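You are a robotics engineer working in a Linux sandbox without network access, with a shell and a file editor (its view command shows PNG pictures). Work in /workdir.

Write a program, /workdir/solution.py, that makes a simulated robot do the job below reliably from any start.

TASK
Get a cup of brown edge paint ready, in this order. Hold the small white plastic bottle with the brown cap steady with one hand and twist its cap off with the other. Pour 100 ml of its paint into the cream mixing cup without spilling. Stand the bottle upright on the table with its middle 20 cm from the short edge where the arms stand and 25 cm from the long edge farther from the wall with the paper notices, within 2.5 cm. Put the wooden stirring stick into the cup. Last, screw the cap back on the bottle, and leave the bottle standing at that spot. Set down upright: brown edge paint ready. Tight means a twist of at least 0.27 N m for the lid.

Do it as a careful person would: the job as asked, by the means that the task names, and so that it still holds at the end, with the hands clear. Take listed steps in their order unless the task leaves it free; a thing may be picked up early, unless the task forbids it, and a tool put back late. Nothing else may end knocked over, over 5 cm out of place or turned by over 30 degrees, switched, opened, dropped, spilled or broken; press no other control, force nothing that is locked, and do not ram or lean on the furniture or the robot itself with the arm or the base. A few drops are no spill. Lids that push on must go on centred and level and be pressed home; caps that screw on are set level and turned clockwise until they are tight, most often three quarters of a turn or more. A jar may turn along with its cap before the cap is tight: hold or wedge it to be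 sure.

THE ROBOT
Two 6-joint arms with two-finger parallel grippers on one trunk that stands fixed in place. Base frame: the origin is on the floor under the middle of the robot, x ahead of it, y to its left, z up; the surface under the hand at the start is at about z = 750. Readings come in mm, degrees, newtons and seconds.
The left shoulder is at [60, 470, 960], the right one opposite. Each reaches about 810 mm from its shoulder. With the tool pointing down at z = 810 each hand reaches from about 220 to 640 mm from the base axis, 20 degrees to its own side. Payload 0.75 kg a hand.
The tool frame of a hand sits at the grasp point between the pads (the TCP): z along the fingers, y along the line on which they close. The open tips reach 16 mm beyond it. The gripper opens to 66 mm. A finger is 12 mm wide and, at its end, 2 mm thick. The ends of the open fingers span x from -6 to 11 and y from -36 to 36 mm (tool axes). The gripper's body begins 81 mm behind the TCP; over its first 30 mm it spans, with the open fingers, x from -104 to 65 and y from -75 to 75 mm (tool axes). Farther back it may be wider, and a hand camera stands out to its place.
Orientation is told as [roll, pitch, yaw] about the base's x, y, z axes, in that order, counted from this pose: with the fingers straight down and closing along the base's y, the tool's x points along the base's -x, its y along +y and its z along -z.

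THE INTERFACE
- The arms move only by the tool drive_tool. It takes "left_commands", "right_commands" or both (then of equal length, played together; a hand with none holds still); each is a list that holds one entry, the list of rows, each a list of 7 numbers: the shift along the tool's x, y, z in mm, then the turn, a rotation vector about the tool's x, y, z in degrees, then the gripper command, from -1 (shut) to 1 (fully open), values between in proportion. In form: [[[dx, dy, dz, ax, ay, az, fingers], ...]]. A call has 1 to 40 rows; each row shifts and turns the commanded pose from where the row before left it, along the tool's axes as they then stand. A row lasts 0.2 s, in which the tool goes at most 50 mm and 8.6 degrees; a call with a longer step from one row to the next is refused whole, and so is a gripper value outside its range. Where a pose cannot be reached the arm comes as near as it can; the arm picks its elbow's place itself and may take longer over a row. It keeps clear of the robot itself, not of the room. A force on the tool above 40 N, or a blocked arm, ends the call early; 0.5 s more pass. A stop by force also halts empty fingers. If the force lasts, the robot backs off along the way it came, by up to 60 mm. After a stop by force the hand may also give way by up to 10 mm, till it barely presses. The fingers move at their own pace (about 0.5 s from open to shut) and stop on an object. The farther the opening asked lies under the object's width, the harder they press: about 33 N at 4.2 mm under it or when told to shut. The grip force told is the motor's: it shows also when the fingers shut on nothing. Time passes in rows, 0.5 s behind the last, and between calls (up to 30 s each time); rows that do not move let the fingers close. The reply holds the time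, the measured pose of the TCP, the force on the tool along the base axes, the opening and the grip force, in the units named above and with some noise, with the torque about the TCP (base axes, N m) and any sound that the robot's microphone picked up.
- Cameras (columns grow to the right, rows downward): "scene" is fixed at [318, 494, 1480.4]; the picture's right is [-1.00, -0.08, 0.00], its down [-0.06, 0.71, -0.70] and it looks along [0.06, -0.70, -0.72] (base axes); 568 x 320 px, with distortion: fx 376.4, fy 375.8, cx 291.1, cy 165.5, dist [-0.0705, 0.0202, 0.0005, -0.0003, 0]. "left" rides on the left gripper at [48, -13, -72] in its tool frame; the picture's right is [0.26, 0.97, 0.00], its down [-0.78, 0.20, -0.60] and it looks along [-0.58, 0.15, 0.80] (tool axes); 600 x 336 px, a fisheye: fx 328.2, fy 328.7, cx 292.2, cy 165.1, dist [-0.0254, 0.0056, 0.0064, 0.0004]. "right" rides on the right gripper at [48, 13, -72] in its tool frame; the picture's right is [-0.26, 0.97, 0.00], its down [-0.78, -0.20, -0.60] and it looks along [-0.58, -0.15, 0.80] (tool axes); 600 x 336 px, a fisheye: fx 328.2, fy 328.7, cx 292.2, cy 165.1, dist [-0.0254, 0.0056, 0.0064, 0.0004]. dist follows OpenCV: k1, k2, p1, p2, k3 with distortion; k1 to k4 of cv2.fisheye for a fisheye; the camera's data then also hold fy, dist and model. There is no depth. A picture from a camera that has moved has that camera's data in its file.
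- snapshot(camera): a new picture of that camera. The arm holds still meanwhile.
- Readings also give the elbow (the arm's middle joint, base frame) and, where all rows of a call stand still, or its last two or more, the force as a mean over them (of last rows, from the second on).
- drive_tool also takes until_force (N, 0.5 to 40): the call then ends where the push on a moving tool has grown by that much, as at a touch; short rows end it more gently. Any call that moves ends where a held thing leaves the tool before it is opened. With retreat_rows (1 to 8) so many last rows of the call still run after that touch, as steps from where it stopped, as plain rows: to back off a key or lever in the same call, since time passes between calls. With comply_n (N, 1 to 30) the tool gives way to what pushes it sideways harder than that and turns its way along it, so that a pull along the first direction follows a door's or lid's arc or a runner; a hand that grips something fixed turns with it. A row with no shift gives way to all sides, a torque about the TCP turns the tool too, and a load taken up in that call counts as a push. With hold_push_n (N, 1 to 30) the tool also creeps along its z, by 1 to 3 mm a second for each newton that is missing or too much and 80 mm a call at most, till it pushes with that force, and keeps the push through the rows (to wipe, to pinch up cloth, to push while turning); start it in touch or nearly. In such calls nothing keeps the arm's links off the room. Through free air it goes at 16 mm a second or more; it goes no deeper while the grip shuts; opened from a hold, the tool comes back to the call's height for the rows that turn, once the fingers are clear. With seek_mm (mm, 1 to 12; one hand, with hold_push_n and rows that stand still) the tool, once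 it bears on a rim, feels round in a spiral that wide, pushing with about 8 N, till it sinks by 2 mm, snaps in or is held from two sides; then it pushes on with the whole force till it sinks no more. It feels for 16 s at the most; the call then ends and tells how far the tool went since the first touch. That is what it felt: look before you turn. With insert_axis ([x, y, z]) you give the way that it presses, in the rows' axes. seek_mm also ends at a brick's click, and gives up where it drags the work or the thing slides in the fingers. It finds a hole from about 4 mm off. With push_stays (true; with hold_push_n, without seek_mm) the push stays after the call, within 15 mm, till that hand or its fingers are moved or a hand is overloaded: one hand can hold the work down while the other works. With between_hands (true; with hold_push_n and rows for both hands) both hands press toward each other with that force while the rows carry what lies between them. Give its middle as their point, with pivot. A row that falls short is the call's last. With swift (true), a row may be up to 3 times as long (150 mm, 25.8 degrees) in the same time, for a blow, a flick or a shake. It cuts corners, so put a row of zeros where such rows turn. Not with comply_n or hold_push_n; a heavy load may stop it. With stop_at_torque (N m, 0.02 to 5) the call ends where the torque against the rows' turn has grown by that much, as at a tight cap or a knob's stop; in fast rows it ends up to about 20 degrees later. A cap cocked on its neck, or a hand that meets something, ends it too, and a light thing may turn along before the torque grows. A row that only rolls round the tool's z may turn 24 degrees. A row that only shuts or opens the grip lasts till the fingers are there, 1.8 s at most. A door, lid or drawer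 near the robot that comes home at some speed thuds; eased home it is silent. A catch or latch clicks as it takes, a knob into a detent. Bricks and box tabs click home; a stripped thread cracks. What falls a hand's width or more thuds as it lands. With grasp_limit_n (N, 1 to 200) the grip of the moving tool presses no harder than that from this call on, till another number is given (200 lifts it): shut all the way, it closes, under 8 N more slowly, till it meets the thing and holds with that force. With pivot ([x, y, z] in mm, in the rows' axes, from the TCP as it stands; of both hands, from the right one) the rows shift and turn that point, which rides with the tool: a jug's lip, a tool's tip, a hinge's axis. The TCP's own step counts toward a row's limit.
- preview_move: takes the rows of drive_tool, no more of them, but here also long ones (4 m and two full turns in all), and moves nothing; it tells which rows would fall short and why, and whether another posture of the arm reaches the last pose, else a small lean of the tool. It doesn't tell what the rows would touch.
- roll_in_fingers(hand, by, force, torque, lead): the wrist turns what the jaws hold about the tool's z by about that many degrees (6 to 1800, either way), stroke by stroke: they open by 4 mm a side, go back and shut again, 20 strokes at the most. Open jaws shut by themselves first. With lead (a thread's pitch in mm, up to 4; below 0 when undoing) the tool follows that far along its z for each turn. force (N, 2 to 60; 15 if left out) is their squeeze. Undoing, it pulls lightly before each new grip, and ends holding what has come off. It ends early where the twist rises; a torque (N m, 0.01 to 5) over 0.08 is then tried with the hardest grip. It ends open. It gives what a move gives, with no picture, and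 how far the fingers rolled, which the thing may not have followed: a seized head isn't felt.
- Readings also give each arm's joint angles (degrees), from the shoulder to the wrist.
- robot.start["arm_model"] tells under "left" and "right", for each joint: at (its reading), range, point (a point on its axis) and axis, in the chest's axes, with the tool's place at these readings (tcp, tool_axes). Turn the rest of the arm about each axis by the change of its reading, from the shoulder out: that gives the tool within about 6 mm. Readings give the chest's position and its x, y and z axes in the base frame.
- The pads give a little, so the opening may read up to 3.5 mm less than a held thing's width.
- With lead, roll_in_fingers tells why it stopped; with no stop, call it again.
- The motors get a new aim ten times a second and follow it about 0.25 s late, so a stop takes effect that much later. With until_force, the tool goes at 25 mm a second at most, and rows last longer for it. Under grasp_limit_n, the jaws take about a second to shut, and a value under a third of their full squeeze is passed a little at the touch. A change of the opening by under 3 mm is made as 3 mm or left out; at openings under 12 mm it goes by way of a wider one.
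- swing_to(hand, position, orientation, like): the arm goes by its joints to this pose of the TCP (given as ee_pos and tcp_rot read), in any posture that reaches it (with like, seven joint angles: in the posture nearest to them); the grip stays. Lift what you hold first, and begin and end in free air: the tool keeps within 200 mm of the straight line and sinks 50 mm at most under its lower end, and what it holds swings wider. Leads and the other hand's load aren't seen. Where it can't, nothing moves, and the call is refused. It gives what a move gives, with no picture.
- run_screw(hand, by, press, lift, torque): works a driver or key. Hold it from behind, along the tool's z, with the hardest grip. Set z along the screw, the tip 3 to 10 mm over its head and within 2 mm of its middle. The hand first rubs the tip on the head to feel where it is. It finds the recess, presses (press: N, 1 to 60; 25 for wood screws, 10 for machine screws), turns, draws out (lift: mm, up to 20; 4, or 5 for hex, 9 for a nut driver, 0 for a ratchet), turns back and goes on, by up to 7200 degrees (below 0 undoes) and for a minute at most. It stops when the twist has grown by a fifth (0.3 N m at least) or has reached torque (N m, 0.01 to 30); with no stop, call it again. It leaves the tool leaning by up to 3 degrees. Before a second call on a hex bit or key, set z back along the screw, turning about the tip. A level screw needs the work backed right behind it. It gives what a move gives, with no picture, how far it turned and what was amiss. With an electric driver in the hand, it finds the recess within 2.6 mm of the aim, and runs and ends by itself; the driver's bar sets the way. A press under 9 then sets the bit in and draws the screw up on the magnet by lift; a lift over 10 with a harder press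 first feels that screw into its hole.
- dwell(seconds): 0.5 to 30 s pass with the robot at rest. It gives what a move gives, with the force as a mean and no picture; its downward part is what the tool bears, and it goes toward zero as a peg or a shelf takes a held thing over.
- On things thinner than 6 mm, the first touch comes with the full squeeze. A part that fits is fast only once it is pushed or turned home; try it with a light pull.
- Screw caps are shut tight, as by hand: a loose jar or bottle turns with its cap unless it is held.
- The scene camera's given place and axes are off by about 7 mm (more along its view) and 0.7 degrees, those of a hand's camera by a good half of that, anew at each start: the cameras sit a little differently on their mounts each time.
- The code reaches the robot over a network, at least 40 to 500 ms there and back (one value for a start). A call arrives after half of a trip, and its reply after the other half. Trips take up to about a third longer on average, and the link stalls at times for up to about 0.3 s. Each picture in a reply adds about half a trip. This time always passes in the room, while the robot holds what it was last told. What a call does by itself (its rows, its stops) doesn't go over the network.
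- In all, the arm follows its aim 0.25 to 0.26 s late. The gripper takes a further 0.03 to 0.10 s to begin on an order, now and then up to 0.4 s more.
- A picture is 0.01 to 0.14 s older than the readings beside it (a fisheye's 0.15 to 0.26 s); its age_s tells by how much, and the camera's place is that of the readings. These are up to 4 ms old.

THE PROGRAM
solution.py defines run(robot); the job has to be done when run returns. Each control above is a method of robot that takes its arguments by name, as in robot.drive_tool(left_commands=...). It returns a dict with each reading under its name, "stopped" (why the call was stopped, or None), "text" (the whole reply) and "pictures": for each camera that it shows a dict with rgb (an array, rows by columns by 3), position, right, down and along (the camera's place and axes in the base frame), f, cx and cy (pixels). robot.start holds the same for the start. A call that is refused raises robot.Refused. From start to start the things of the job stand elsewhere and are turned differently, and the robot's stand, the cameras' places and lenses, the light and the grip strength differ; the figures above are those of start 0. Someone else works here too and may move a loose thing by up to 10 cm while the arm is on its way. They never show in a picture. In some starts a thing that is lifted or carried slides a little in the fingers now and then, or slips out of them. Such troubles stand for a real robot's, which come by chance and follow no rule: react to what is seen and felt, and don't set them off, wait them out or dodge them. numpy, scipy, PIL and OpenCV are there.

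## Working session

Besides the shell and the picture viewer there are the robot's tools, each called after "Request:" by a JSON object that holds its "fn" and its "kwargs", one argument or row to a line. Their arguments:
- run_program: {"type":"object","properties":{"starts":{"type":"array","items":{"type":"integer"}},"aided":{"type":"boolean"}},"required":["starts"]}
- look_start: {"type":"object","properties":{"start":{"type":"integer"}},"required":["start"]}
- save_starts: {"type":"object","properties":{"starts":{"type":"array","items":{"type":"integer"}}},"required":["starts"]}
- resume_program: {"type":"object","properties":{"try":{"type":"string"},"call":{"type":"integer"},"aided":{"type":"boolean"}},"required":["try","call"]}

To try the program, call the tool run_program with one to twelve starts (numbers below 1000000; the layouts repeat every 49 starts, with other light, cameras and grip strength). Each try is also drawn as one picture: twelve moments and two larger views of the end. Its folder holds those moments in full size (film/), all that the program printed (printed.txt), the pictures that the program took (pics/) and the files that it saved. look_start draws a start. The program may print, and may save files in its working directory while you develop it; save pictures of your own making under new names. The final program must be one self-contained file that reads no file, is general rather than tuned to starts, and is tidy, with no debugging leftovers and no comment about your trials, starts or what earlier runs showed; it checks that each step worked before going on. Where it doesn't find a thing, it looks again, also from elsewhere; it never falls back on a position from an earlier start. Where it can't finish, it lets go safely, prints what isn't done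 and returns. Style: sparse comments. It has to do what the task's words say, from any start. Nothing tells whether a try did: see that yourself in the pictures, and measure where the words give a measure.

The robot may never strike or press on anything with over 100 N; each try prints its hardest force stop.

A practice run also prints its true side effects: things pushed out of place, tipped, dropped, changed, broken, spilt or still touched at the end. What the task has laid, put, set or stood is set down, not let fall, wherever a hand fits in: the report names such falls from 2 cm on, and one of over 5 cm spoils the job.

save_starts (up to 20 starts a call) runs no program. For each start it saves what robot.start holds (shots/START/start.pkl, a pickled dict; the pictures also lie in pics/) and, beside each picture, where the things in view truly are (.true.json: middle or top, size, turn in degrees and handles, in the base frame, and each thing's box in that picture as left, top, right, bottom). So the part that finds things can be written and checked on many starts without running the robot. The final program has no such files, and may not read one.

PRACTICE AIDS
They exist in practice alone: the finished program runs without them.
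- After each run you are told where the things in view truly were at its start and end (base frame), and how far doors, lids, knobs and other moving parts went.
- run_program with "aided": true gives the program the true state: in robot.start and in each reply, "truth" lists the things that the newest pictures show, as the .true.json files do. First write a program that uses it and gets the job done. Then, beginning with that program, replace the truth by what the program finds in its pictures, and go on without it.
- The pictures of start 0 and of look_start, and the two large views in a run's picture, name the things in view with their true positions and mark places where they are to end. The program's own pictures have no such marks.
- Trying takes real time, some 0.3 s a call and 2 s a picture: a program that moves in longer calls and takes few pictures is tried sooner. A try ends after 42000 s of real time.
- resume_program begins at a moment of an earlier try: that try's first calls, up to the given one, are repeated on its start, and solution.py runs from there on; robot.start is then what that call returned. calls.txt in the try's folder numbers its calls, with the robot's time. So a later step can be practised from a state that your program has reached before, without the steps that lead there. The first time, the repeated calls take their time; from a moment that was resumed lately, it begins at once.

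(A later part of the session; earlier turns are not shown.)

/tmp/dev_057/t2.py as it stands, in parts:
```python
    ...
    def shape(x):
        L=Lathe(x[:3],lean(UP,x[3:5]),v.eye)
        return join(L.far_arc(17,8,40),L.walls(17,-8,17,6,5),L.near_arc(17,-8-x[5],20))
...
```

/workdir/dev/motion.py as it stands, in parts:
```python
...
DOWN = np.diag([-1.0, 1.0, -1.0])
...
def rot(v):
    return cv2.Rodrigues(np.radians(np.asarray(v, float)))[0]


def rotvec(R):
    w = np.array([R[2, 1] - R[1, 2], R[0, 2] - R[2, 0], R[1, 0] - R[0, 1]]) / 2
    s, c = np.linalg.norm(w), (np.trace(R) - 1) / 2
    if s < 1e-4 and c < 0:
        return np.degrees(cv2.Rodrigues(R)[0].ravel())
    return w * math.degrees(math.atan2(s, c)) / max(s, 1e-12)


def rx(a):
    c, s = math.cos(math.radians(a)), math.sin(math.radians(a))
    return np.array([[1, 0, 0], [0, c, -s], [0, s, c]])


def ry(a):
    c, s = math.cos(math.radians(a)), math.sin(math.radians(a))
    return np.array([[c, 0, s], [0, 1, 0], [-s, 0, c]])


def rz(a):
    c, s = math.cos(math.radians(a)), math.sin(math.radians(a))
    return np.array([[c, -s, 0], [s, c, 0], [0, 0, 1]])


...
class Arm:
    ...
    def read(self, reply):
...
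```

```bash
cd /workdir; python - <<'EOF'
import pickle,numpy as np
np.set_printoptions(precision=1,suppress=True,linewidth=200)
L=pickle.load(open('runs/065_start29416/log.pkl','rb'))
for n in list(range(372,420)):
    name,k,o=L[n]
    if name!='snapshot' and 'left_commands' in k: print(n,np.shape(k['left_commands'])[1],o.get('clock'),o.get('left_ee_pos'),o.get('left_joint angles'),o.get('left_grip_width'),o.get('left_ft_force'),o.get('left_torque'))
EOF
sed -n 66,100p dev/finish.py; cat dev/motion.py
```

```text
372 1 549.8 [355.8, -35.6, 874.1] [65.1, 37.1, 0.0, 109.1, 22.8, -46.3, -40.6] 65.9 [6.7, -10.4, -10.0] [0.29, 0.19, -0.17]
373 13 553.5 [384.9, 0.9, 855.8] [55.0, 38.6, 0.0, 113.4, -1.1, -51.6, -8.8] 65.9 [1.1, -2.0, 4.9] [0.02, -0.03, -0.1]
376 6 557.2 [405.1, -28.3, 826.8] [55.0, 46.2, 0.0, 103.2, -1.0, -48.0, -8.5] 65.9 [-8.5, 10.8, 8.3] [-0.32, -0.15, 0.07]
377 1 558.4 [405.7, -29.5, 829.1] [55.0, 46.5, 0.0, 103.1, -1.2, -49.2, -8.5] 65.9 [-6.7, 8.3, 9.0] [0.32, 0.28, 0.08]
378 1 559.5 [402.1, -31.8, 836.3] [55.4, 45.7, 0.0, 103.4, -1.1, -49.6, -8.5] 65.9 [9.4, -11.0, -12.5] [0.32, 0.15, -0.06]
379 1 560.7 [401.9, -31.4, 830.5] [55.4, 46.4, 0.0, 103.2, -1.1, -49.7, -8.5] 65.9 [-5.7, 10.9, 9.7] [0.34, 0.25, 0.04]
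380 1 561.9 [401.4, -34.6, 833.1] [55.5, 46.4, 0.0, 102.7, -1.8, -49.4, -8.0] 65.9 [-2.1, 2.3, -9.2] [-0.32, -0.17, 0.08]
381 1 563.0 [403.1, -33.6, 833.8] [55.5, 46.3, 0.0, 102.8, -1.0, -49.6, -8.6] 65.9 [9.1, -10.7, -11.0] [0.37, 0.26, -0.04]
382 1 564.3 [400.6, -31.3, 831.7] [55.5, 46.1, 0.0, 103.5, -1.2, -49.6, -8.6] 65.9 [5.4, -8.9, -11.3] [-0.24, -0.14, 0.04]
383 1 565.4 [401.9, -32.2, 831.8] [55.5, 46.3, 0.0, 103.1, -1.1, -49.7, -8.6] 65.9 [-7.1, 9.5, 8.5] [0.18, 0.11, -0.07]
385 5 568.2 [418.0, -49.3, 821.0] [55.1, 50.2, 0.0, 96.3, -1.2, -46.3, -8.6] 65.9 [-9.4, 11.7, 7.0] [-0.31, -0.24, -0.06]
386 1 569.3 [417.9, -50.7, 821.3] [55.3, 50.2, 0.0, 96.0, -0.8, -46.1, -8.8] 65.9 [-7.5, 12.6, 7.4] [-0.31, -0.25, -0.06]
387 1 570.5 [415.9, -50.4, 820.0] [55.3, 50.3, 0.0, 96.3, -1.4, -46.4, -8.6] 65.9 [1.7, -3.1, 3.7] [0.01, 0.03, 0.09]
388 1 571.6 [415.0, -52.1, 825.6] [55.5, 49.8, 0.0, 96.4, -1.0, -46.6, -8.5] 65.9 [2.2, -2.3, -10.2] [-0.08, -0.1, -0.08]
389 1 572.8 [415.9, -52.9, 825.9] [55.5, 50.0, 0.0, 96.1, -1.0, -46.7, -8.6] 65.9 [-7.4, 11.9, 7.4] [-0.26, -0.22, -0.06]
390 1 574.0 [415.6, -52.9, 821.8] [55.5, 50.3, 0.0, 95.9, -1.0, -46.3, -8.6] 65.9 [-7.5, 10.9, 7.1] [-0.32, -0.2, 0.06]
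391 1 575.2 [414.6, -51.4, 818.8] [55.5, 50.3, 0.0, 96.2, -1.1, -46.0, -8.6] 65.9 [7.4, -11.0, -13.2] [-0.3, -0.21, -0.03]
392 1 576.3 [416.0, -53.4, 823.3] [55.6, 50.2, 0.0, 95.8, -0.8, -46.1, -8.6] 65.9 [-0.6, 2.5, -8.4] [0.17, 0.08, -0.08]
394 5 579.1 [432.4, -70.0, 818.1] [55.2, 53.3, 0.0, 89.0, -0.9, -41.9, -8.6] 65.9 [-10.2, 13.2, 7.9] [-0.31, -0.2, -0.04]
395 1 580.2 [430.4, -72.7, 819.7] [55.5, 53.4, 0.0, 88.8, -1.1, -42.2, -8.5] 65.9 [3.8, -4.4, -10.9] [0.2, 0.13, 0.03]
396 1 581.4 [430.2, -72.3, 821.6] [55.5, 53.1, 0.0, 89.0, -0.8, -42.4, -8.8] 65.9 [10.1, -12.8, -13.3] [-0.13, -0.12, -0.09]
397 1 582.5 [428.1, -72.7, 820.3] [55.6, 53.1, 0.0, 89.2, -1.4, -42.2, -8.3] 65.9 [7.2, -10.4, -12.3] [-0.32, -0.23, -0.03]
398 1 583.7 [429.0, -71.8, 820.1] [55.5, 53.0, 0.0, 89.2, -1.4, -41.9, -8.6] 65.9 [-7.2, 9.2, 7.7] [-0.28, -0.16, 0.04]
399 1 584.8 [429.3, -72.3, 819.1] [55.4, 53.2, 0.0, 89.1, -1.7, -42.0, -8.1] 65.9 [-8.5, 10.7, 7.8] [0.35, 0.26, 0.05]
400 1 586.0 [429.5, -72.5, 819.3] [55.4, 53.2, 0.0, 89.0, -1.7, -42.0, -8.1] 65.9 [-7.4, 10.4, 8.3] [0.31, 0.2, 0.04]
401 1 587.3 [430.5, -72.3, 820.0] [55.4, 53.2, 0.0, 88.9, -1.4, -42.0, -8.3] 65.9 [-8.2, 11.7, 8.5] [0.2, 0.12, -0.04]
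402 1 588.4 [430.3, -73.0, 819.3] [55.1, 53.3, 0.0, 88.7, -2.8, -41.7, -12.4] 65.9 [0.8, -0.9, -3.4] [-0.28, -0.12, 0.02]
403 1 590.3 [429.5, -73.5, 820.0] [55.1, 53.2, 0.0, 88.7, -3.6, -41.7, -12.1] 52.3 [1.1, -3.9, 0.6] [-0.17, -0.03, 0.01]
404 7 592.7 [393.8, -96.4, 836.9] [58.4, 50.3, 0.0, 89.7, -5.6, -38.8, -15.7] 51.1 [-7.8, 12.1, 7.9] [0.36, 0.22, 0.07]
406 3 596.4 [398.6, -94.7, 830.4] [58.0, 51.5, 0.0, 89.0, -5.6, -39.5, -15.6] 51.1 [-8.6, 13.1, 7.5] [0.24, 0.09, -0.04]
407 1 597.7 [395.8, -98.6, 832.9] [58.5, 51.5, 0.0, 88.6, -5.2, -39.6, -15.6] 51.1 [-1.7, 2.3, -6.8] [0.07, 0.11, 0.07]
408 1 598.9 [396.1, -98.8, 833.9] [58.4, 51.5, 0.0, 88.6, -5.0, -39.7, -15.8] 51.1 [7.1, -13.3, -12.8] [-0.12, -0.03, 0.03]
409 1 600.0 [396.2, -95.5, 830.5] [58.3, 51.4, 0.0, 89.2, -5.2, -39.7, -15.6] 51.1 [8.3, -15.0, -11.9] [0.4, 0.19, -0.02]
410 1 601.2 [398.0, -97.9, 834.8] [58.2, 51.4, 0.0, 88.5, -5.4, -39.6, -15.6] 51.1 [-2.9, 1.9, -10.0] [-0.33, -0.17, 0.04]
411 1 602.3 [397.7, -97.2, 833.5] [58.2, 51.4, 0.0, 88.7, -5.4, -39.4, -15.6] 51.1 [8.3, -12.7, -13.4] [-0.3, -0.19, -0.04]
412 1 603.5 [396.0, -96.0, 831.1] [58.3, 51.3, 0.0, 89.1, -5.1, -39.4, -15.6] 51.1 [8.4, -11.7, -9.8] [0.3, 0.13, -0.01]
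413 1 604.7 [395.5, -97.9, 833.3] [58.3, 51.3, 0.0, 88.7, -5.7, -39.2, -15.4] 51.1 [-1.6, 2.5, -8.7] [0.22, 0.09, -0.02]
414 8 607.2 [401.7, -95.2, 821.9] [57.6, 53.6, 0.0, 87.8, -6.1, -41.7, -14.9] 51.1 [-7.8, 8.8, 12.2] [0.36, 0.3, 0.04]
415 1 608.5 [398.8, -97.5, 821.9] [57.6, 53.6, 0.0, 87.6, -7.8, -41.4, -18.5] 51.1 [-2.3, 0.0, -2.0] [-0.31, -0.02, -0.04]
416 1 609.7 [394.7, -99.6, 821.2] [57.6, 53.5, 0.0, 87.5, -9.9, -41.0, -21.3] 51.1 [-3.9, 2.2, -1.1] [-0.41, 0.04, 0.05]
417 2 611.2 [398.2, -97.6, 819.3] [57.3, 53.5, 0.0, 87.5, -9.9, -40.4, -21.9] 65.9 [-0.9, 2.7, -2.0] [-0.34, -0.18, -0.11]
418 10 614.2 [356.8, -24.4, 849.5] [55.8, 40.2, 0.0, 111.3, -12.0, -51.1, -26.8] 65.9 [6.8, -11.6, -11.7] [0.33, 0.21, 0.12]
        arm.grip(32)
        self.check(arm, arm.go([*arm.p[:2], TABLE + 110], least=0.4, speed=12, free=False))
        return False

    def lay_down(self, arm, cost=lambda p, R: 0):
        """Put the stick or the cap on a free part of the table."""
        places = [place for place in self.free_places(self.spot())[::7] if norm((place - self.mouth)[:2]) > 110]
        poses = [(place, rz(turn) @ self.upright(arm)) for place in places for turn in range(0, 360, 45)]
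        choices = [(cost(p, R), [(p + high * UP, R) for high in (100, 35, 10)], None)
                   for p, R in poses if self.on_table(placed(arm.load, p, R)[:, :3], 20, 330).all()]
        path, _ = self.plan(arm, choices, "a free place", need=5, width=66, touching=("table",))
        self.travel(arm, path[0])
        self.check(arm, arm.follow(path[1:2], speed=10))
        if not self.press_down(arm, 12, 45):
            raise Stuck(f"the {arm.holds} does not come to rest on the table")
        if arm.holds == "cap":
            self.cap = arm.p + arm.R @ arm.load[0, :3]
        self.let_go(arm)

    def lay_cap_aside(self):
        things = np.vstack([self.cup, self.mouth, self.spot(), self.spot() + 110 * unit(self.left.shoulder - self.spot())])

        def crowding(p, _):
            gaps = np.linalg.norm((things - p)[:, :2], axis=1)
            return (np.maximum(0, 170 - gaps) ** 2).sum() / 60 + (0 if self.stick is None else max(0, 130 - norm((p - self.stick)[:2])))

        self.lay_down(self.right, crowding)

    def fetch_stick(self):
        """With the right hand, move the stick to where the left one can take it."""
        arm = self.right

        def awkward(p, R):
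            grasp = self.stick_grasp(self.left, [*(p + R @ (arm.tip - 75 * arm.along))[:2], bearing(R @ arm.along)])
            return grasp[0] if grasp else 500
import collections
import contextlib
import itertools
import math

import cv2
import numpy as np

UP = np.array([0.0, 0.0, 1.0])
DOWN = np.diag([-1.0, 1.0, -1.0])
NOTHING = np.zeros((0, 4))


def rot(v):
    return cv2.Rodrigues(np.radians(np.asarray(v, float)))[0]


def rotvec(R):
    w = np.array([R[2, 1] - R[1, 2], R[0, 2] - R[2, 0], R[1, 0] - R[0, 1]]) / 2
    s, c = np.linalg.norm(w), (np.trace(R) - 1) / 2
    if s < 1e-4 and c < 0:
        return np.degrees(cv2.Rodrigues(R)[0].ravel())
    return w * math.degrees(math.atan2(s, c)) / max(s, 1e-12)


def rx(a):
    c, s = math.cos(math.radians(a)), math.sin(math.radians(a))
    return np.array([[1, 0, 0], [0, c, -s], [0, s, c]])


def ry(a):
    c, s = math.cos(math.radians(a)), math.sin(math.radians(a))
    return np.array([[c, 0, s], [0, 1, 0], [-s, 0, c]])


def rz(a):
    c, s = math.cos(math.radians(a)), math.sin(math.radians(a))
    return np.array([[c, -s, 0], [s, c, 0], [0, 0, 1]])


def unit(v):
    v = np.asarray(v, float)
    return v / np.maximum(np.linalg.norm(v, axis=-1, keepdims=True), 1e-12)


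def norm(v):
    return float(np.linalg.norm(v))


def between(a, b):
    """The least turn that takes direction a to direction b."""
    w = np.cross(a, b)
    return rot(unit(w) * math.degrees(math.atan2(norm(w), a @ b)))


def bearing(v):
    return math.degrees(math.atan2(v[1], v[0]))


def aim(heading, pitch, roll=0.0):
    """Tool axes with z toward heading, pitched down, and the camera underneath."""
    return rz(heading) @ ry(pitch - 90) @ DOWN @ rz(roll)


def wrap(a):
    return (a + 180.0) % 360.0 - 180.0


class Stuck(Exception):
    pass


class Arm:
    FLANGE = np.array([[0.0, 0, 1], [0, 1, 0], [-1, 0, 0]])
    UPPER, FORE, HAND, CRANK = 305.9, 300.0, 200.0, 11.31
    LOW = np.array([-172.0, -100, 16, -172, -102, -172])
    HIGH = np.array([172.0, 68.5, 170, 172, 123, 172])
    LAG = np.array([[-0.18, 0.1, -0.12, -0.22, -0.25, -0.25], [0.17, 2.1, 0.9, 0.24, 0.42, 0.25]])
    SPREAD = np.array([0.35, 1.2, 0.65, 0.45, 0.6, 0.4])
    FINE = np.array([0.05, 0.07, 0.1, 0.2, 0.2, 0.2])

    def __init__(self, robot, name):
        self.robot, self.name = robot, name
        self.sign = np.array([-1, 1, 1, -1, 1, -1]) if name == "left" else np.ones(6)
        self.shoulder = np.array([60.0, 470.0 if name == "left" else -470.0, 960.0])
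        self.fingers, self.lag, self.offset = 1.0, self.LAG.copy(), np.zeros(6)
        self.other, self.holds, self.load = None, None, NOTHING
        self.read(robot.start)
        self.resync()

    def forward(self, q):
        turn = rz(q[0])
        elbow = self.shoulder + self.UPPER * (turn @ ry(q[1] + self.CRANK - 90))[:, 0]
        fore = turn @ ry(q[1] + q[2] - 90)
        R = fore @ rx(q[3]) @ ry(q[4]) @ rx(q[5]) @ self.FLANGE
        return elbow + self.FORE * fore[:, 0] + self.HAND * R[:, 2], R

    def inverse(self, p, R, near):
        d = p - self.HAND * R[:, 2] - self.shoulder
        bend = math.acos(max(-1, min(1, (d @ d - self.UPPER**2 - self.FORE**2) / (2 * self.UPPER * self.FORE))))
        rise = math.atan2(d[2], math.hypot(d[0], d[1])) + math.atan2(self.FORE * math.sin(bend), self.UPPER + self.FORE * math.cos(bend))
        arm = [bearing(d), 90 - self.CRANK - math.degrees(rise), math.degrees(bend) + self.CRANK]
        W = (rz(arm[0]) @ ry(arm[1] + arm[2] - 90)).T @ R @ self.FLANGE.T
        b = math.degrees(math.acos(max(-1, min(1, W[0, 0]))))
        a, c = math.degrees(math.atan2(W[1, 0], -W[2, 0])), math.degrees(math.atan2(W[0, 1], W[0, 2]))
        wrists = np.array([(a, b, c), (a + 180, -b, c + 180)])
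        wrists[:, ::2] = near[3::2] + wrap(wrists[:, ::2] - near[3::2])
        return np.r_[arm, wrists[np.abs(wrists - near[3:]).sum(1).argmin()]]

    def span(self, point):
        return norm((point - self.shoulder)[:2])

    def fk(self, q):
        """The tool's true pose at these joint readings, which are off by self.offset."""
        return self.forward(q + self.offset)

    def ik(self, p, R, near, slack=0.0):
        q = self.inverse(p, R, near + self.offset) - self.offset
        return q if (q > self.LOW - slack).all() and (q < self.HIGH + slack).all() else None

    def balls(self, q=None, width=None, load=None):
        q = self.q if q is None else q
        p, R = self.fk(q)
        elbow = self.shoulder + self.UPPER * (rz(q[0]) @ ry(q[1] + self.CRANK - 90))[:, 0]
        hand = hand_balls(self.width if width is None else width, np.sign(self.shoulder[1]))
        return np.vstack([chain(p - self.HAND * R[:, 2], elbow, [32, 38, 42, 32, 28, 28, 32, 42]),
                          chain(elbow, self.shoulder, [42, 40, 36, 36, 36, 45]), placed(np.vstack([hand, self.load if load is None else load]), p, R)])

    def strain(self, path):
        """A cost for nearing a straight wrist, a straight elbow or a joint's end."""
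        q = np.array(path)
        ends = np.maximum(0, 9 - np.minimum(q - self.LOW, self.HIGH - q)).sum(1)
        return float((np.maximum(0, 22 - np.abs(q[:, 4])) + 0.6 * np.maximum(0, 45 - q[:, 2]) + 2 * ends).max())

    def traces(self, poses, start):
        """Joint paths through the poses: onward from start, or else one for each posture of the wrist."""
        firsts = [start]
        if start is None:
            q = self.inverse(*poses[0], np.zeros(6))
            firsts = [wrap(q), wrap(q * [1, 1, 1, 1, -1, 1] + [0, 0, 0, 180, 0, 180])]
        for q in firsts:
            path = []
            for p, R in poses:
                q, last = self.ik(p, R, q), q
                if q is None or np.abs(q - last).max() > 70:
                    break
                path.append(q)
            else:
                yield path

    def folded(self, inward):
        return np.array([inward * self.sign[0], -40, 135, 0, 80, np.clip(self.goal[5], -90, 90)])

    def detours(self, start, q):
        """Joint paths to q, more or less raised, on which the wrist is only straightened while it does not turn."""
        if start[4] * q[4] > (200 if np.abs(q - start)[[3, 5]].max() > 25 else 0):
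            yield [start, q]
        for raised in itertools.product((0, 12, 25, 40), repeat=2):
            ends = np.array([start, q]) - np.outer(raised, [0, 1, 0, 0, 0, 0])
            side, spare = np.sign(ends[:, 4]), np.maximum(np.abs(ends[:, 4]) - 20, 0)
            ends[:, 1], ends[:, 4] = np.maximum(ends[:, 1], -70), side * (20 + spare)
            if side[0] == side[1]:
                yield [start, *ends, q]
            for share in (spare[0] / max(spare.sum(), 1), 0, 1) if side[0] != side[1] else ():
                middle = np.tile(ends[0] + share * (ends[1] - ends[0]), (2, 1))
                middle[:, 4] = 20 * side
                yield [start, ends[0], *middle, ends[1], q]

    def read(self, reply):
        roll, pitch, yaw = reply[self.name + "_tcp_rot"]
        joints = np.delete(np.array(reply[self.name + "_joint angles"], float), 2) * self.sign
        self.q = self.inverse(np.array(reply[self.name + "_ee_pos"], float), rz(yaw) @ ry(pitch) @ rx(roll) @ DOWN, joints)
        self.p, self.R = self.fk(self.q)
        self.reply, self.width = reply, reply[self.name + "_grip_width"]
        self.twist = -np.array(reply[self.name + "_torque"]) @ self.R[:, 2]
        self.force = np.array(reply.get(self.name + "_mean force", reply[self.name + "_ft_force"]), float)  #D

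    def call(self, control, **arguments):
        reply = getattr(self.robot, control)(**arguments)
        self.read(reply)
        self.other.read(reply)

    def resync(self):
        """At the start and after a stop, the commanded pose can only be guessed from the readings."""
        self.cmd, self.goal, self.guessed = self.q.copy(), self.q.copy(), True

    def rows(self, path):
        rows, last = [], self.cmd
        for q in path:
            (p, R), (p1, R1) = self.forward(last), self.forward(q)
            n = int(max(np.linalg.norm(p1 - p) / 46, np.linalg.norm(rotvec(R.T @ R1)) / 8.3)) + 1
            for step in np.linspace(last, q, n + 1)[1:]:
                p1, R1 = self.forward(step)
                rows.append([*map(float, R.T @ (p1 - p)), *map(float, rotvec(R.T @ R1)), float(self.fingers)])
                p, R = p1, R1
            last = q
        return rows

    def play(self, path, **options):
        """Run a path of joint commands; tells why it was stopped, if it was."""
        rows = self.rows(path)
        for i in range(0, len(rows), 40):
            self.call("drive_tool", **{self.name + "_commands": [rows[i:i + 40]]}, **options)
            if self.reply["stopped"]:
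                self.resync()
                return self.reply["stopped"]
            if any("out of reach" in key for key in self.reply):
                note("FELL SHORT", [v for k, v in self.reply.items() if "reach" in k])  #D
                return self.swing(self.q) or "a pose was out of reach"
        self.cmd = np.array(path[-1])
        if np.abs(self.cmd - self.q).max() > 25:
            self.cmd, self.goal = [self.inverse(*self.forward(q), self.q) for q in (self.cmd, self.goal)]
        return None

    def swing(self, q):
        """Go to q by the joints, which also sets the commanded pose anew."""
        command = q - self.lag.mean(0)
        p, R = self.forward(command)
        R = R @ DOWN
        angles = [bearing(R[2, :0:-1]), -math.degrees(math.asin(np.clip(R[2, 0], -1, 1))), bearing(R[:, 0])]
        try:
            self.call("swing_to", hand=self.name, position=p.tolist(), orientation=angles, like=np.insert(q * self.sign, 2, 0).tolist())
        except self.robot.Refused as refusal:
            self.resync()
            return str(refusal)
        self.cmd, self.goal, self.guessed = command, q, False
        if self.reply["stopped"]:
            self.resync()
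        return self.reply["stopped"]

    def pace(self, points, speed, turn):
        """Resample a chain of joint positions into rows, easing in and out."""
        points = np.array(points)
        fine = np.vstack([np.linspace(a, b, max(2, int(np.abs(b - a).max() / 2) + 2))[:-1]
                          for a, b in zip(points, points[1:])] + [points[-1:]])
        poses = [self.fk(q) for q in fine]
        cost = [max(np.linalg.norm(b[0] - a[0]) / speed, np.linalg.norm(rotvec(a[1].T @ b[1])) / turn,
                    np.abs(qb - qa).max() / 9, 1e-6) for a, b, qa, qb in zip(poses, poses[1:], fine, fine[1:])]
        along = np.r_[0, np.cumsum(cost)]
        n = int(math.ceil(along[-1])) + (2 if along[-1] > 0.6 else 0)
        steps = np.minimum(np.minimum(np.arange(1, n + 1), np.arange(n, 0, -1)) / 2.5, 1)
        at = np.cumsum(steps) / steps.sum() * along[-1]
        return np.array([np.interp(at, along, fine[:, j]) for j in range(6)]).T

    def line(self, p, R):
        """The joint path along a straight line to this pose, as far as the arm reaches, and what share of the line that is."""
        path, (p0, R0) = [self.goal], self.fk(self.goal)
        turn = rotvec(R0.T @ R)
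        n = int(max(norm(p - p0) / 8, norm(turn) / 3)) + 1
        for t in np.arange(1, n + 1) / n:
            q = self.ik(p0 + t * (p - p0), R0 @ rot(t * turn), path[-1], 1.4)
            if q is None:
                break
            path.append(q)
        return path, (len(path) - 1) / n

    def drive(self, path, free=True, **options):
        """Lead each joint by the lag that its friction causes, and in free air learn that lag."""
        at, command, way, commands = self.q, self.cmd, np.zeros(6), []
        turned = at
        for q in path:
            step = np.sign(q - at) * (np.abs(q - at) > self.FINE)
            turned = np.where(step * way < 0, at, turned)
            way, at = np.where(step != 0, step, way), np.where(step != 0, q, at)
            command = np.where(step > 0, q - self.lag[0], np.where(step < 0, q - self.lag[1], command))
            commands.append(command)
        self.goal = np.array(path[-1])
        stopped = self.play(commands, **options)
        if free and not stopped:
            short = at - self.q
            stuck = (self.q - turned) * way < 0.05
            change = np.where(stuck, way * np.maximum(np.abs(short), 0.08 * (self.LAG[1] - self.LAG[0])), 0.7 * short)
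            self.lag = np.clip(self.lag - change * [way > 0, way < 0], self.LAG - self.SPREAD, self.LAG + self.SPREAD)
        return stopped

    def follow(self, points, speed=30.0, turn=6.0, **options):
        points = np.array([self.goal, *points])
        # Rows cannot take the wrist through straight.
        for i in np.flatnonzero(points[:-1, 4] * points[1:, 4] < 0):
            a, b = points[i:i + 2]
            before, after = [a + (b - a) * np.clip((a[4] - bend * np.sign(a[4])) / (a[4] - b[4]), 0, 1) for bend in (20, -20)]
            return (self.follow([*points[1:i + 1], before], speed, turn, **options) or self.swing(after)
                    or self.follow(points[i + 1:], speed, turn, **options))
        return self.drive(self.pace(points, speed, turn), **options)

    def go(self, p, R=None, settle=0.0, least=1.0, **options):
        path, share = self.line(np.asarray(p, float), self.fk(self.goal)[1] if R is None else R)
        if share < least:
            raise Stuck(f"the {self.name} hand cannot reach {np.round(p)}")
        stopped = self.follow(path, **options)
        if settle and not stopped:
            self.settle(settle)
        return stopped

    def settle(self, tolerance):
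        """Close in on the goal; sticky joints overshoot, so less is asked with each try."""
        p, R = self.fk(self.goal)
        for enough in tolerance * np.array([1, 1, 1, 1.3, 1.7, 2.1, 2.5]):
            if norm(self.p - p) < enough and norm(rotvec(R.T @ self.R)) < 0.6 * enough:
                break
            self.drive([self.goal])

    def relax(self):
        """Command the middle of each joint's friction band, so that the arm does not creep."""
        self.play([self.q - self.lag.mean(0)])
        self.goal = self.q.copy()

    def grip(self, opening, rows=1, **options):
        self.fingers = float(np.clip(opening / 33.0 - 1, -1, 1))
        return self.play([self.cmd] * rows, **options)
```

```bash
cd /workdir; cat > dev/q44.py <<'EOF'
import pickle,sys,numpy as np
np.set_printoptions(precision=1,suppress=True,linewidth=200)
def note(*a): pass
exec(open('/workdir/dev/motion.py').read())
L=pickle.load(open(f'runs/{sys.argv[1]}/log.pkl','rb')); h=sys.argv[2]; lo,hi=int(sys.argv[3]),int(sys.argv[4])
def pose(o):
    r,p,y=o[h+'_tcp_rot']; return np.array(o[h+'_ee_pos'],float),rz(y)@ry(p)@rx(r)@DOWN
p,R=pose(L[0][2])
for n in sorted(L):
    name,k,o=L[n]
    if name=='swing_to' and k['hand']==h:
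        r,pi,y=k['orientation']; p,R=np.array(k['position']),rz(y)@ry(pi)@rx(r)@DOWN
    for row in k.get(h+'_commands',[[]])[0]:
        p=p+R@row[:3]; R=R@rot(row[3:6])
    if h+'_ee_pos' in o:
        mp,mR=pose(o)
        mine=h+'_commands' in k or k.get('hand')==h
        if lo<=n<=hi and (mine or o['stopped']): print(n,name[:5],'' if mine else 'OTHER',len(k.get(h+'_commands',[[]])[0]),mp-p,rotvec(R.T@mR),o[h+'_joint angles'],o['stopped'] or '')
        if o['stopped'] and mine: p,R=mp,mR
EOF
python dev/q44.py 065_start29416 left 52 420 | awk 'NR<22 || NR%6==0 || /stopp|swing/' | cut -c1-220
```

```text
52 drive  5 [ -4.2   2.1 -10.9] [0.2 1.2 0.4] [58.3, 67.9, 0.0, 54.1, 49.6, -31.9, -45.6] 
53 drive  1 [ -1.3   4.8 -12.9] [-0.1  1.7  0.3] [58.5, 68.0, 0.0, 54.0, 50.6, -32.2, -46.4] 
54 drive  1 [ -7.8   5.  -45. ] [0.2 3.7 1.2] [58.6, 67.8, 0.0, 53.9, 50.6, -32.4, -46.1] 
55 drive  1 [-4.5  1.1 -8.6] [0.1 1.  0.4] [58.4, 67.8, 0.0, 53.9, 50.0, -32.2, -46.4] 
56 drive  1 [-2.8 -1.4 -4.6] [0.2 0.4 0.2] [58.4, 68.1, 0.0, 53.7, 50.0, -32.0, -46.3] 
57 drive  1 [ -2.1   2.7 -21. ] [-0.   2.1  0.8] [58.4, 68.2, 0.0, 53.0, 51.2, -31.5, -47.8] 
58 drive  1 [ -1.9   2.  -20. ] [-0.1  2.1  0.8] [58.4, 68.2, 0.0, 52.6, 51.8, -31.5, -48.5] 
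59 drive  9 [ 1.7  4.8 -4.4] [-0.1  0.6  0.7] [57.1, 61.1, 0.0, 63.0, 16.9, -26.4, -19.7] 
61 drive  4 [  0.3   7.3 -38.8] [0.  2.8 0.2] [57.5, 56.6, 0.0, 67.3, 22.6, -19.1, -24.6] 
62 drive  1 [ -2.   10.7 -47.7] [0.2 4.1 0.5] [57.6, 56.5, 0.0, 67.3, 23.2, -18.5, -24.9] 
63 drive  1 [ -2.6  10.3 -48.9] [0.3 4.6 0.2] [57.8, 56.4, 0.0, 66.8, 24.4, -18.4, -25.6] 
64 drive  1 [ -3.2   5.3 -14.4] [ 0.2  1.7 -0. ] [58.1, 56.8, 0.0, 66.7, 24.4, -19.1, -25.6] 
65 drive  1 [ -6.4   7.2 -52.6] [0.6 4.6 0.2] [57.9, 56.9, 0.0, 66.5, 24.0, -18.5, -25.1] 
66 drive  1 [ -3.8   4.8 -47.8] [0.5 3.9 0.4] [57.7, 56.8, 0.0, 66.6, 24.0, -18.7, -25.5] 
67 drive  1 [ -3.8   5.9 -49.5] [0.4 4.  0.5] [57.7, 56.8, 0.0, 66.9, 23.8, -18.9, -25.3] 
68 drive  1 [ -5.1   7.2 -54.9] [0.6 4.9 0.7] [57.7, 56.7, 0.0, 66.3, 23.9, -18.5, -25.5] 
69 drive  9 [1.  2.2 4.8] [-0.3 -0.  -0.1] [57.7, 58.2, 0.0, 65.2, 23.2, -20.5, -24.3] 
70 drive  1 [ -1.9   5.3 -27.9] [-0.   2.5  0.4] [57.8, 58.3, 0.0, 65.1, 23.8, -20.5, -24.7] 
249 drive OTHER 0 [ -7.6   1.9 -31.8] [0.7 2.6 7.4] [58.3, 58.6, 0.0, 65.0, 23.7, -20.6, -31.5] stopped in row 18 (right hand): the arm was blocked (hand on the other arm); the commanded pose is now the measured one
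267 drive  8 [ -9.5  -1.4 -48.7] [1.  4.1 7. ] [53.8, 50.9, 0.0, 75.4, 24.2, -21.6, -31.1] 
269 drive  10 [ -3.2  -0.8 -13.4] [-0.7  2.2  6.5] [49.4, 54.0, 0.0, 72.0, -6.4, -20.3, 25.3] 
273 drive  1 [-11.2  -0.8 -54.8] [-1.5  5.6  6.4] [49.8, 53.7, 0.0, 71.5, -6.6, -21.2, 25.8] 
281 drive  1 [ -6.4  -2.2 -43.4] [-2.8  4.4  6.2] [46.7, 52.8, 0.0, 73.0, -20.8, -23.9, 52.8] 
287 drive  1 [ -8.7   0.7 -17.9] [-1.8  3.2  6.1] [46.6, 52.7, 0.0, 73.7, -20.2, -24.2, 53.1] 
295 drive  1 [ -7.2  -4.2 -42.4] [-2.9  4.3  6.1] [45.1, 53.0, 0.0, 72.6, -26.6, -25.9, 64.9] 
305 drive  3 [ -6.   -1.3 -15.8] [-2.6  2.9  6.1] [42.9, 53.5, 0.0, 72.5, -32.7, -29.9, 81.4] 
317 drive  1 [ -5.5  -0.5 -15.3] [-3.4  2.3  6.2] [41.9, 54.3, 0.0, 72.3, -33.7, -33.8, 95.2] 
329 drive  1 [ -5.5  -2.6 -50.2] [-5.9  2.8  5. ] [41.8, 55.0, 0.0, 71.6, -33.8, -35.7, 102.4] 
341 drive  1 [-1.6 -3.7 -6.5] [-2.6  1.4  5.8] [41.5, 55.1, 0.0, 71.6, -32.3, -37.3, 106.2] 
358 drive  3 [ -3.3   5.2 -25.4] [0.7 2.1 6.8] [63.4, 49.2, 0.0, 86.0, 27.4, -34.5, -34.0] 
364 drive  1 [-10.4   5.1 -54. ] [1.6 4.5 7.2] [63.6, 49.0, 0.0, 85.9, 27.8, -34.9, -33.6] 
370 drive  10 [ -1.7   3.7 -36.2] [1.7 2.7 7.2] [65.1, 37.1, 0.0, 108.9, 22.8, -46.2, -40.6] 
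379 drive  1 [ -0.1   9.1 -15.4] [1.  2.5 6. ] [55.4, 46.4, 0.0, 103.2, -1.1, -49.7, -8.5] 
386 drive  1 [  1.6  10.  -15.5] [0.6 2.4 6.1] [55.3, 50.2, 0.0, 96.0, -0.8, -46.1, -8.8] 
392 drive  1 [ -3.3  11.9 -43.5] [1.2 5.3 6. ] [55.6, 50.2, 0.0, 95.8, -0.8, -46.1, -8.6] 
399 drive  1 [ -2.2   9.4 -18.9] [1.3 3.  6. ] [55.4, 53.2, 0.0, 89.1, -1.7, -42.0, -8.1] 
406 drive  3 [ -3.9   8.4 -23.2] [1.9 3.2 6.1] [58.0, 51.5, 0.0, 89.0, -5.6, -39.5, -15.6] 
412 drive  1 [ -2.8   7.9 -47. ] [2.1 4.9 5.6] [58.3, 51.3, 0.0, 89.1, -5.1, -39.4, -15.6] 
418 drive  10 [ -2.2   5.1 -37.3] [3.3 3.9 5.3] [55.8, 40.2, 0.0, 111.3, -12.0, -51.1, -26.8] 
```

```bash
cd /workdir; python dev/q44.py 065_start24532 left 208 284 | cut -c1-250; echo; python dev/q44.py 065_start19602 left 236 307 | cut -c1-250;  echo; python dev/q44.py 065_start29416 left 490 1283 | cut -c1-250 | head -20; grep -h STOPPED runs/*/notes.txt | sed -E 's/^#[0-9]+ [0-9]+s //; s/row [0-9]+/row N/; s/[0-9.]+ N/x N/g' | sort | uniq -c | sort -rn | cut -c1-250
```

```text
208 drive  1 [ -0.9   2.  -35.5] [ 1.8 -2.7  1.9] [56.7, 32.1, 0.0, 74.7, -49.7, 43.5, -104.4] 
211 drive  1 [ -0.3   1.8 -33.5] [ 1.6 -2.6  1.8] [56.7, 32.0, 0.0, 74.6, -49.7, 43.5, -104.4] 
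212 drive  5 [  1.3   0.1 -32.6] [ 1.7 -2.7  0.5] [56.4, 31.9, 0.0, 74.9, -49.9, 20.4, -104.2] 
213 swing  0 [  3.   -1.1 -24.8] [ 1.4 -2.1 -0.3] [56.5, 31.9, 0.0, 74.8, -50.8, -19.6, -103.8] 
214 drive  25 [ 0.3  0.8 -2.1] [-0.1  0.3  0.1] [56.4, 40.1, 0.0, 111.7, -3.4, -51.6, 4.9] 
217 drive  7 [-1.9  5.1 -7.9] [-0.   1.3  0. ] [56.7, 46.6, 0.0, 101.8, -4.3, -47.4, 5.0] 
218 drive  1 [-3.2  4.4 -9.3] [-0.   1.6  0.1] [56.9, 46.7, 0.0, 101.7, -3.7, -47.4, 5.0] 
219 drive  1 [-4.3  3.4 -9.3] [0.2 1.7 0.1] [56.9, 46.8, 0.0, 101.7, -3.8, -47.6, 5.1] 
220 drive  1 [-4.1  2.9 -9.2] [ 0.1  1.5 -0.1] [56.7, 46.9, 0.0, 101.6, -3.7, -47.9, 5.2] 
222 drive  5 [-2.3  4.6 -8.6] [-0.2  1.  -0.3] [57.1, 50.6, 0.0, 95.0, -3.1, -45.0, 4.6] 
223 drive  1 [ -7.2   6.2 -36.2] [-0.1  3.9  0.2] [57.0, 50.4, 0.0, 94.7, -3.4, -44.0, 4.8] 
224 drive  1 [ -4.9   2.3 -29.5] [0.  3.2 0. ] [56.8, 50.3, 0.0, 94.6, -3.8, -44.5, 5.3] 
225 drive  1 [-1.  -0.7 -2.3] [0.2 0.3 0.3] [56.6, 50.4, 0.0, 95.1, -4.1, -45.4, 5.4] 
226 drive  1 [ 1.3  1.5 -3.9] [ 0.   0.2 -0.2] [56.6, 50.7, 0.0, 95.1, -4.1, -45.2, 5.5] 
227 drive  1 [ -4.9   8.6 -36.7] [-0.2  3.8 -0.1] [57.1, 50.5, 0.0, 94.9, -3.3, -44.5, 4.5] 
229 drive  5 [-2.3  5.1 -9.4] [-0.1  1.3  0. ] [57.1, 53.3, 0.0, 88.2, -3.7, -40.8, 5.4] 
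230 drive  1 [-4.   3.4 -9.9] [0.1 1.5 0.2] [56.8, 53.5, 0.0, 87.8, -4.0, -40.6, 5.5] 
231 drive  1 [ 1.1  1.1 -3.9] [-0.2  0.4  0.1] [57.0, 53.6, 0.0, 88.0, -3.5, -40.7, 5.4] 
232 drive  1 [ -3.4   5.2 -33.8] [ 0.   2.9 -0. ] [57.1, 53.6, 0.0, 88.1, -4.0, -40.7, 5.7] 
233 drive  1 [ -5.4   8.1 -40.2] [-0.1  3.9 -0.3] [57.1, 53.4, 0.0, 87.8, -4.0, -40.6, 5.6] 
234 drive  1 [ -3.1   4.3 -32.2] [0.3 2.9 0.1] [56.8, 53.3, 0.0, 87.9, -4.5, -40.6, 5.6] 
235 drive  1 [ 1.4  1.5 -3.3] [ 0.   0.4 -0.1] [56.9, 53.5, 0.0, 88.1, -4.0, -40.7, 5.5] 
236 drive  1 [ -3.    4.9 -22.9] [-0.   2.3 -0. ] [56.9, 53.6, 0.0, 88.1, -4.0, -40.7, 5.5] 
237 drive  1 [ -2.9   4.9 -22.8] [-0.   2.3  0. ] [56.9, 53.6, 0.0, 88.1, -4.1, -40.7, 5.5] 
268 drive OTHER 0 [ -2.7   4.6 -19.8] [0.2 2.  1.7] [56.9, 53.2, 0.0, 88.2, -4.5, -40.8, 4.1] stopped in row 9 (right hand): the torque grew by the amount asked; the commanded pose is now the measured one
276 drive  4 [ 0.9  3.7 -2.6] [0.1 0.2 1.5] [56.8, 54.2, 0.0, 87.7, -4.2, -41.9, 4.5] 
277 drive  1 [ -2.8   4.4 -20.9] [0.2 2.  1.1] [56.9, 54.2, 0.0, 87.6, -4.4, -42.0, 3.5] 
278 drive  1 [ -3.3   4.2 -21.4] [0.3 2.2 1.1] [56.9, 54.2, 0.0, 87.6, -4.6, -42.1, 2.6] 
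279 drive  2 [ -3.4   4.2 -21.4] [0.2 2.2 1.5] [56.9, 54.2, 0.0, 87.6, -4.6, -42.1, 2.2] 
280 drive  10 [ -2.2   3.3 -28.3] [0.2 3.2 1.3] [56.2, 41.0, 0.0, 111.7, -4.7, -53.0, 0.2] 
282 drive  14 [ -2.1  -2.3 -23.1] [0.  2.4 1.7] [56.7, 15.6, 0.0, 112.1, -2.8, -19.9, -1.3] 
283 swing  0 [-3.9  2.4 -9.4] [0.4 1.1 0.3] [56.4, 15.6, 0.0, 112.1, -3.7, 19.5, 1.3] 
284 drive  15 [ 2.6  0.2 -0.7] [0.  0.4 0.3] [9.8, -41.4, 0.0, 134.8, 0.2, 79.8, 2.0] 

236 drive  1 [  0.3  -0.  -25.6] [0.9 1.3 2.9] [68.2, 48.0, 0.0, 57.6, -60.4, 111.2, -59.9] 
239 drive  1 [ -0.   -0.  -24.9] [0.9 1.4 2.8] [68.3, 47.9, 0.0, 57.6, -60.4, 111.2, -59.9] 
240 drive  19 [  4.2 -10.7 -28. ] [ 2.3 -1.1  0.8] [68.4, 22.2, 0.0, 58.5, -61.2, 20.0, -59.3] 
241 swing  0 [  2.3  -5.3 -13.7] [ 1.7 -0.6 -0.3] [68.3, 22.2, 0.0, 58.0, -61.2, -19.3, -59.2] 
242 drive  23 [ 0.   0.6 -2.1] [0.1 0.3 0. ] [67.3, 34.6, 0.0, 119.4, 25.5, -52.9, -11.3] 
245 drive  7 [-3.7  4.  -5.3] [0.2 0.9 0.2] [65.4, 40.9, 0.0, 111.3, 23.7, -49.5, -11.5] 
246 drive  1 [-4.   3.2 -7. ] [0.3 1.2 0.1] [65.3, 41.2, 0.0, 110.8, 23.9, -49.9, -11.6] 
247 drive  1 [ -4.7   6.3 -27.3] [-0.2  3.   0.8] [65.3, 41.3, 0.0, 110.5, 24.4, -50.0, -12.3] 
248 drive  1 [ -3.    3.1 -24.2] [-0.   2.3  0.8] [65.1, 41.2, 0.0, 110.5, 24.1, -50.0, -12.1] 
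249 drive  1 [ -0.2   4.3 -23.2] [-0.4  2.2  0.6] [65.2, 41.2, 0.0, 110.7, 24.2, -50.0, -12.0] 
251 drive  5 [-2.3  3.4 -6.1] [0.1 1.  0. ] [63.9, 44.5, 0.0, 104.8, 23.6, -47.1, -12.4] 
252 drive  1 [ 1.7  0.4 -2.5] [-0.2  0.5 -0.1] [64.0, 44.6, 0.0, 104.8, 23.9, -47.1, -13.0] 
253 drive  1 [ -1.6   4.9 -28.9] [-0.4  2.9  0.7] [64.2, 44.7, 0.0, 105.0, 24.2, -47.4, -13.1] 
254 drive  1 [ -3.1   4.4 -28.1] [-0.2  2.9  0.7] [64.1, 44.3, 0.0, 105.1, 23.5, -47.4, -12.8] 
256 drive  5 [-2.4  2.8 -6.9] [0.2 1.1 0.4] [62.7, 47.1, 0.0, 98.3, 23.7, -43.4, -14.4] 
257 drive  1 [ -1.4   3.7 -29.3] [0.1 2.8 0.6] [62.7, 47.1, 0.0, 98.3, 23.6, -43.4, -14.1] 
258 drive  1 [ -1.1   5.3 -31. ] [0.  3.  0.7] [62.7, 47.0, 0.0, 98.7, 23.6, -43.4, -14.1] 
259 drive  1 [ -1.9   9.4 -34.7] [-0.4  3.7  0.9] [62.8, 46.8, 0.0, 98.5, 24.1, -43.4, -14.9] 
260 drive  1 [ 0.5  4.2 -7.8] [-0.2  1.2 -0.1] [62.9, 47.2, 0.0, 98.3, 23.4, -43.6, -14.0] 
261 drive  1 [ -1.2   4.8 -20.1] [-0.1  2.1  0.5] [62.9, 47.2, 0.0, 98.3, 23.4, -43.7, -14.2] 
262 drive  1 [ -1.2   4.8 -19.9] [-0.2  2.   0.5] [62.9, 47.2, 0.0, 98.3, 23.4, -43.7, -14.2] 
290 drive OTHER 0 [ -1.9   2.6 -14.4] [0.  1.4 1.1] [63.0, 46.8, 0.0, 98.2, 23.2, -43.8, -14.7] stopped in row 10 (right hand): the torque grew by the amount asked; the commanded pose is now the measured one
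298 drive  4 [-2.9  2.3 -7.5] [0.4 1.3 0.8] [62.8, 48.1, 0.0, 97.8, 23.0, -44.0, -14.2] 
299 drive  3 [-2.7  2.5 -4.5] [0.4 1.  0.8] [62.8, 48.2, 0.0, 97.8, 23.0, -44.3, -14.1] 
300 drive  1 [ -1.7   4.4 -19.5] [-0.1  2.1  0.9] [62.8, 48.2, 0.0, 97.7, 22.9, -44.3, -14.6] 
301 drive  1 [ -1.8   4.3 -19.4] [0.1 2.  0.9] [62.8, 48.2, 0.0, 97.7, 22.7, -44.3, -15.1] 
302 drive  2 [ -1.7   4.5 -19.4] [0.1 2.  1.4] [62.9, 48.2, 0.0, 97.8, 22.9, -44.4, -15.7] 
303 drive  10 [ -0.4   4.  -23.1] [-0.2  2.4  1.5] [67.3, 35.9, 0.0, 119.0, 24.5, -53.8, -13.2] 
305 drive  17 [  0.3  -4.9 -18.7] [-0.3  1.9  0.9] [67.5, -4.4, 0.0, 118.6, 24.8, -20.5, -12.5] 
306 swing  0 [-0.1 -0.8 -2.8] [-0.1  0.2  0.1] [67.3, -4.5, 0.0, 118.8, 24.3, 19.7, -11.8] 
307 drive  14 [ 2.2 -1.1 -1.4] [0.3 0.7 0.2] [9.9, -40.8, 0.0, 134.8, 0.0, 80.1, -12.2] 

490 drive  28 [-1.7  0.7 -9.4] [ 0.3 -1.   0.2] [51.5, 44.1, 0.0, 54.8, -64.7, 37.6, -107.3] 
493 drive  5 [-1.  -0.7 -6.4] [-0.1 -0.4  0. ] [51.2, 44.9, 0.0, 57.7, -69.2, 35.9, -101.8] 
494 drive  1 [ -1.5  -0.2 -22.2] [ 0.3 -1.8  0.9] [51.1, 45.0, 0.0, 57.2, -68.3, 36.1, -102.8] 
495 drive  1 [ -1.   -0.3 -23.3] [ 0.4 -1.8  0.9] [51.2, 45.0, 0.0, 57.1, -68.4, 36.2, -102.7] 
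496 drive  1 [ -0.6  -0.4 -24.8] [ 0.4 -1.9  0.8] [51.1, 45.0, 0.0, 57.1, -68.9, 36.2, -102.4] 
497 drive  16 [ 0.   1.3 -6.2] [ 0.4 -1.   0.3] [51.0, 53.4, 0.0, 61.6, -86.8, 33.3, -80.9] 
499 drive  1 [ -1.9   1.3 -15.5] [ 0.3 -1.3  0.8] [51.1, 53.4, 0.0, 61.5, -86.8, 33.3, -81.1] 
500 drive  3 [ -1.8   1.2 -15.5] [ 0.3 -1.3  0.8] [51.1, 53.4, 0.0, 61.5, -86.7, 33.3, -81.1] 
501 drive  3 [ -1.7   1.2 -15.5] [ 0.3 -1.2  0.8] [51.0, 53.5, 0.0, 61.4, -86.7, 33.3, -81.1] 
502 drive  8 [ -0.1   2.6 -34.1] [ 0.9 -2.7  1.6] [53.0, 48.3, 0.0, 71.5, -90.9, 35.0, -74.8] 
503 drive  7 [  1.6   0.9 -32.2] [ 0.6 -2.4  1.5] [53.9, 39.6, 0.0, 74.6, -83.9, 35.8, -83.2] 
504 drive  1 [  1.3   0.9 -32.1] [ 0.5 -2.4  1.4] [53.9, 39.5, 0.0, 74.6, -83.8, 35.8, -83.2] 
507 drive OTHER 0 [  0.9   1.1 -30.9] [ 0.6 -2.3  1.2] [54.0, 39.3, 0.0, 74.9, -83.9, 35.9, -82.9] stopped in row 18 (right hand): the held thing left the tool; the commanded pose is now the measured one
509 drive  1 [ -0.3   1.2 -20.5] [ 0.3 -1.5  0.8] [53.9, 39.3, 0.0, 74.9, -84.3, 35.9, -82.3] 
514 drive  8 [  3.   -0.5 -41. ] [ 0.7 -3.1  2. ] [58.3, 30.9, 0.0, 88.9, -89.3, 39.0, -73.6] 
515 drive  30 [ 3.8 -1.9 -5.9] [0.9 1.4 0.5] [11.8, -41.3, 0.0, 135.3, -1.5, 79.6, -72.5] 
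516 drive  1 [ 2.9 -1.7 -6.1] [1.1 1.3 0.4] [11.8, -41.4, 0.0, 135.3, -1.4, 79.7, -72.5] 
518 drive  1 [-1.9 -0.1 -8.3] [1.  1.3 0.1] [11.0, -39.6, 0.0, 135.3, -0.5, 79.9, -73.3] 
755 drive  1 [ 0.1  0.5 -7.7] [ 1.6  1.  -0.1] [11.0, -39.0, 0.0, 134.9, -0.6, 79.8, -73.2] 
759 drive  1 [ 0.2 -1.  -9.9] [2.1 1.4 0.4] [10.9, -40.2, 0.0, 134.9, -0.3, 79.8, -73.0] 
    177 STOPPED drive_tool stopped in row N (right hand): the torque grew by the amount asked; the commanded pose is now the measured one
      6 STOPPED drive_tool stopped in row N (left hand): the held thing left the tool; the commanded pose is now the measured one
      4 STOPPED drive_tool stopped in row N (right hand): the held thing left the tool; the commanded pose is now the measured one
      2 STOPPED drive_tool stopped in row N (left hand): the force on the tool passed its limit at x N (the readings are from after the stop); the commanded pose is now the measured one
      1 STOPPED roll_in_fingers the arm has no room for the strokes
      1 STOPPED drive_tool stopped in row N (right hand): the force on the tool passed its limit at x N (the readings are from after the stop); the commanded pose is now the measured one
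      1 STOPPED drive_tool stopped in row N (right hand): the arm was blocked (hand on the other arm); the commanded pose is now the measured one
```

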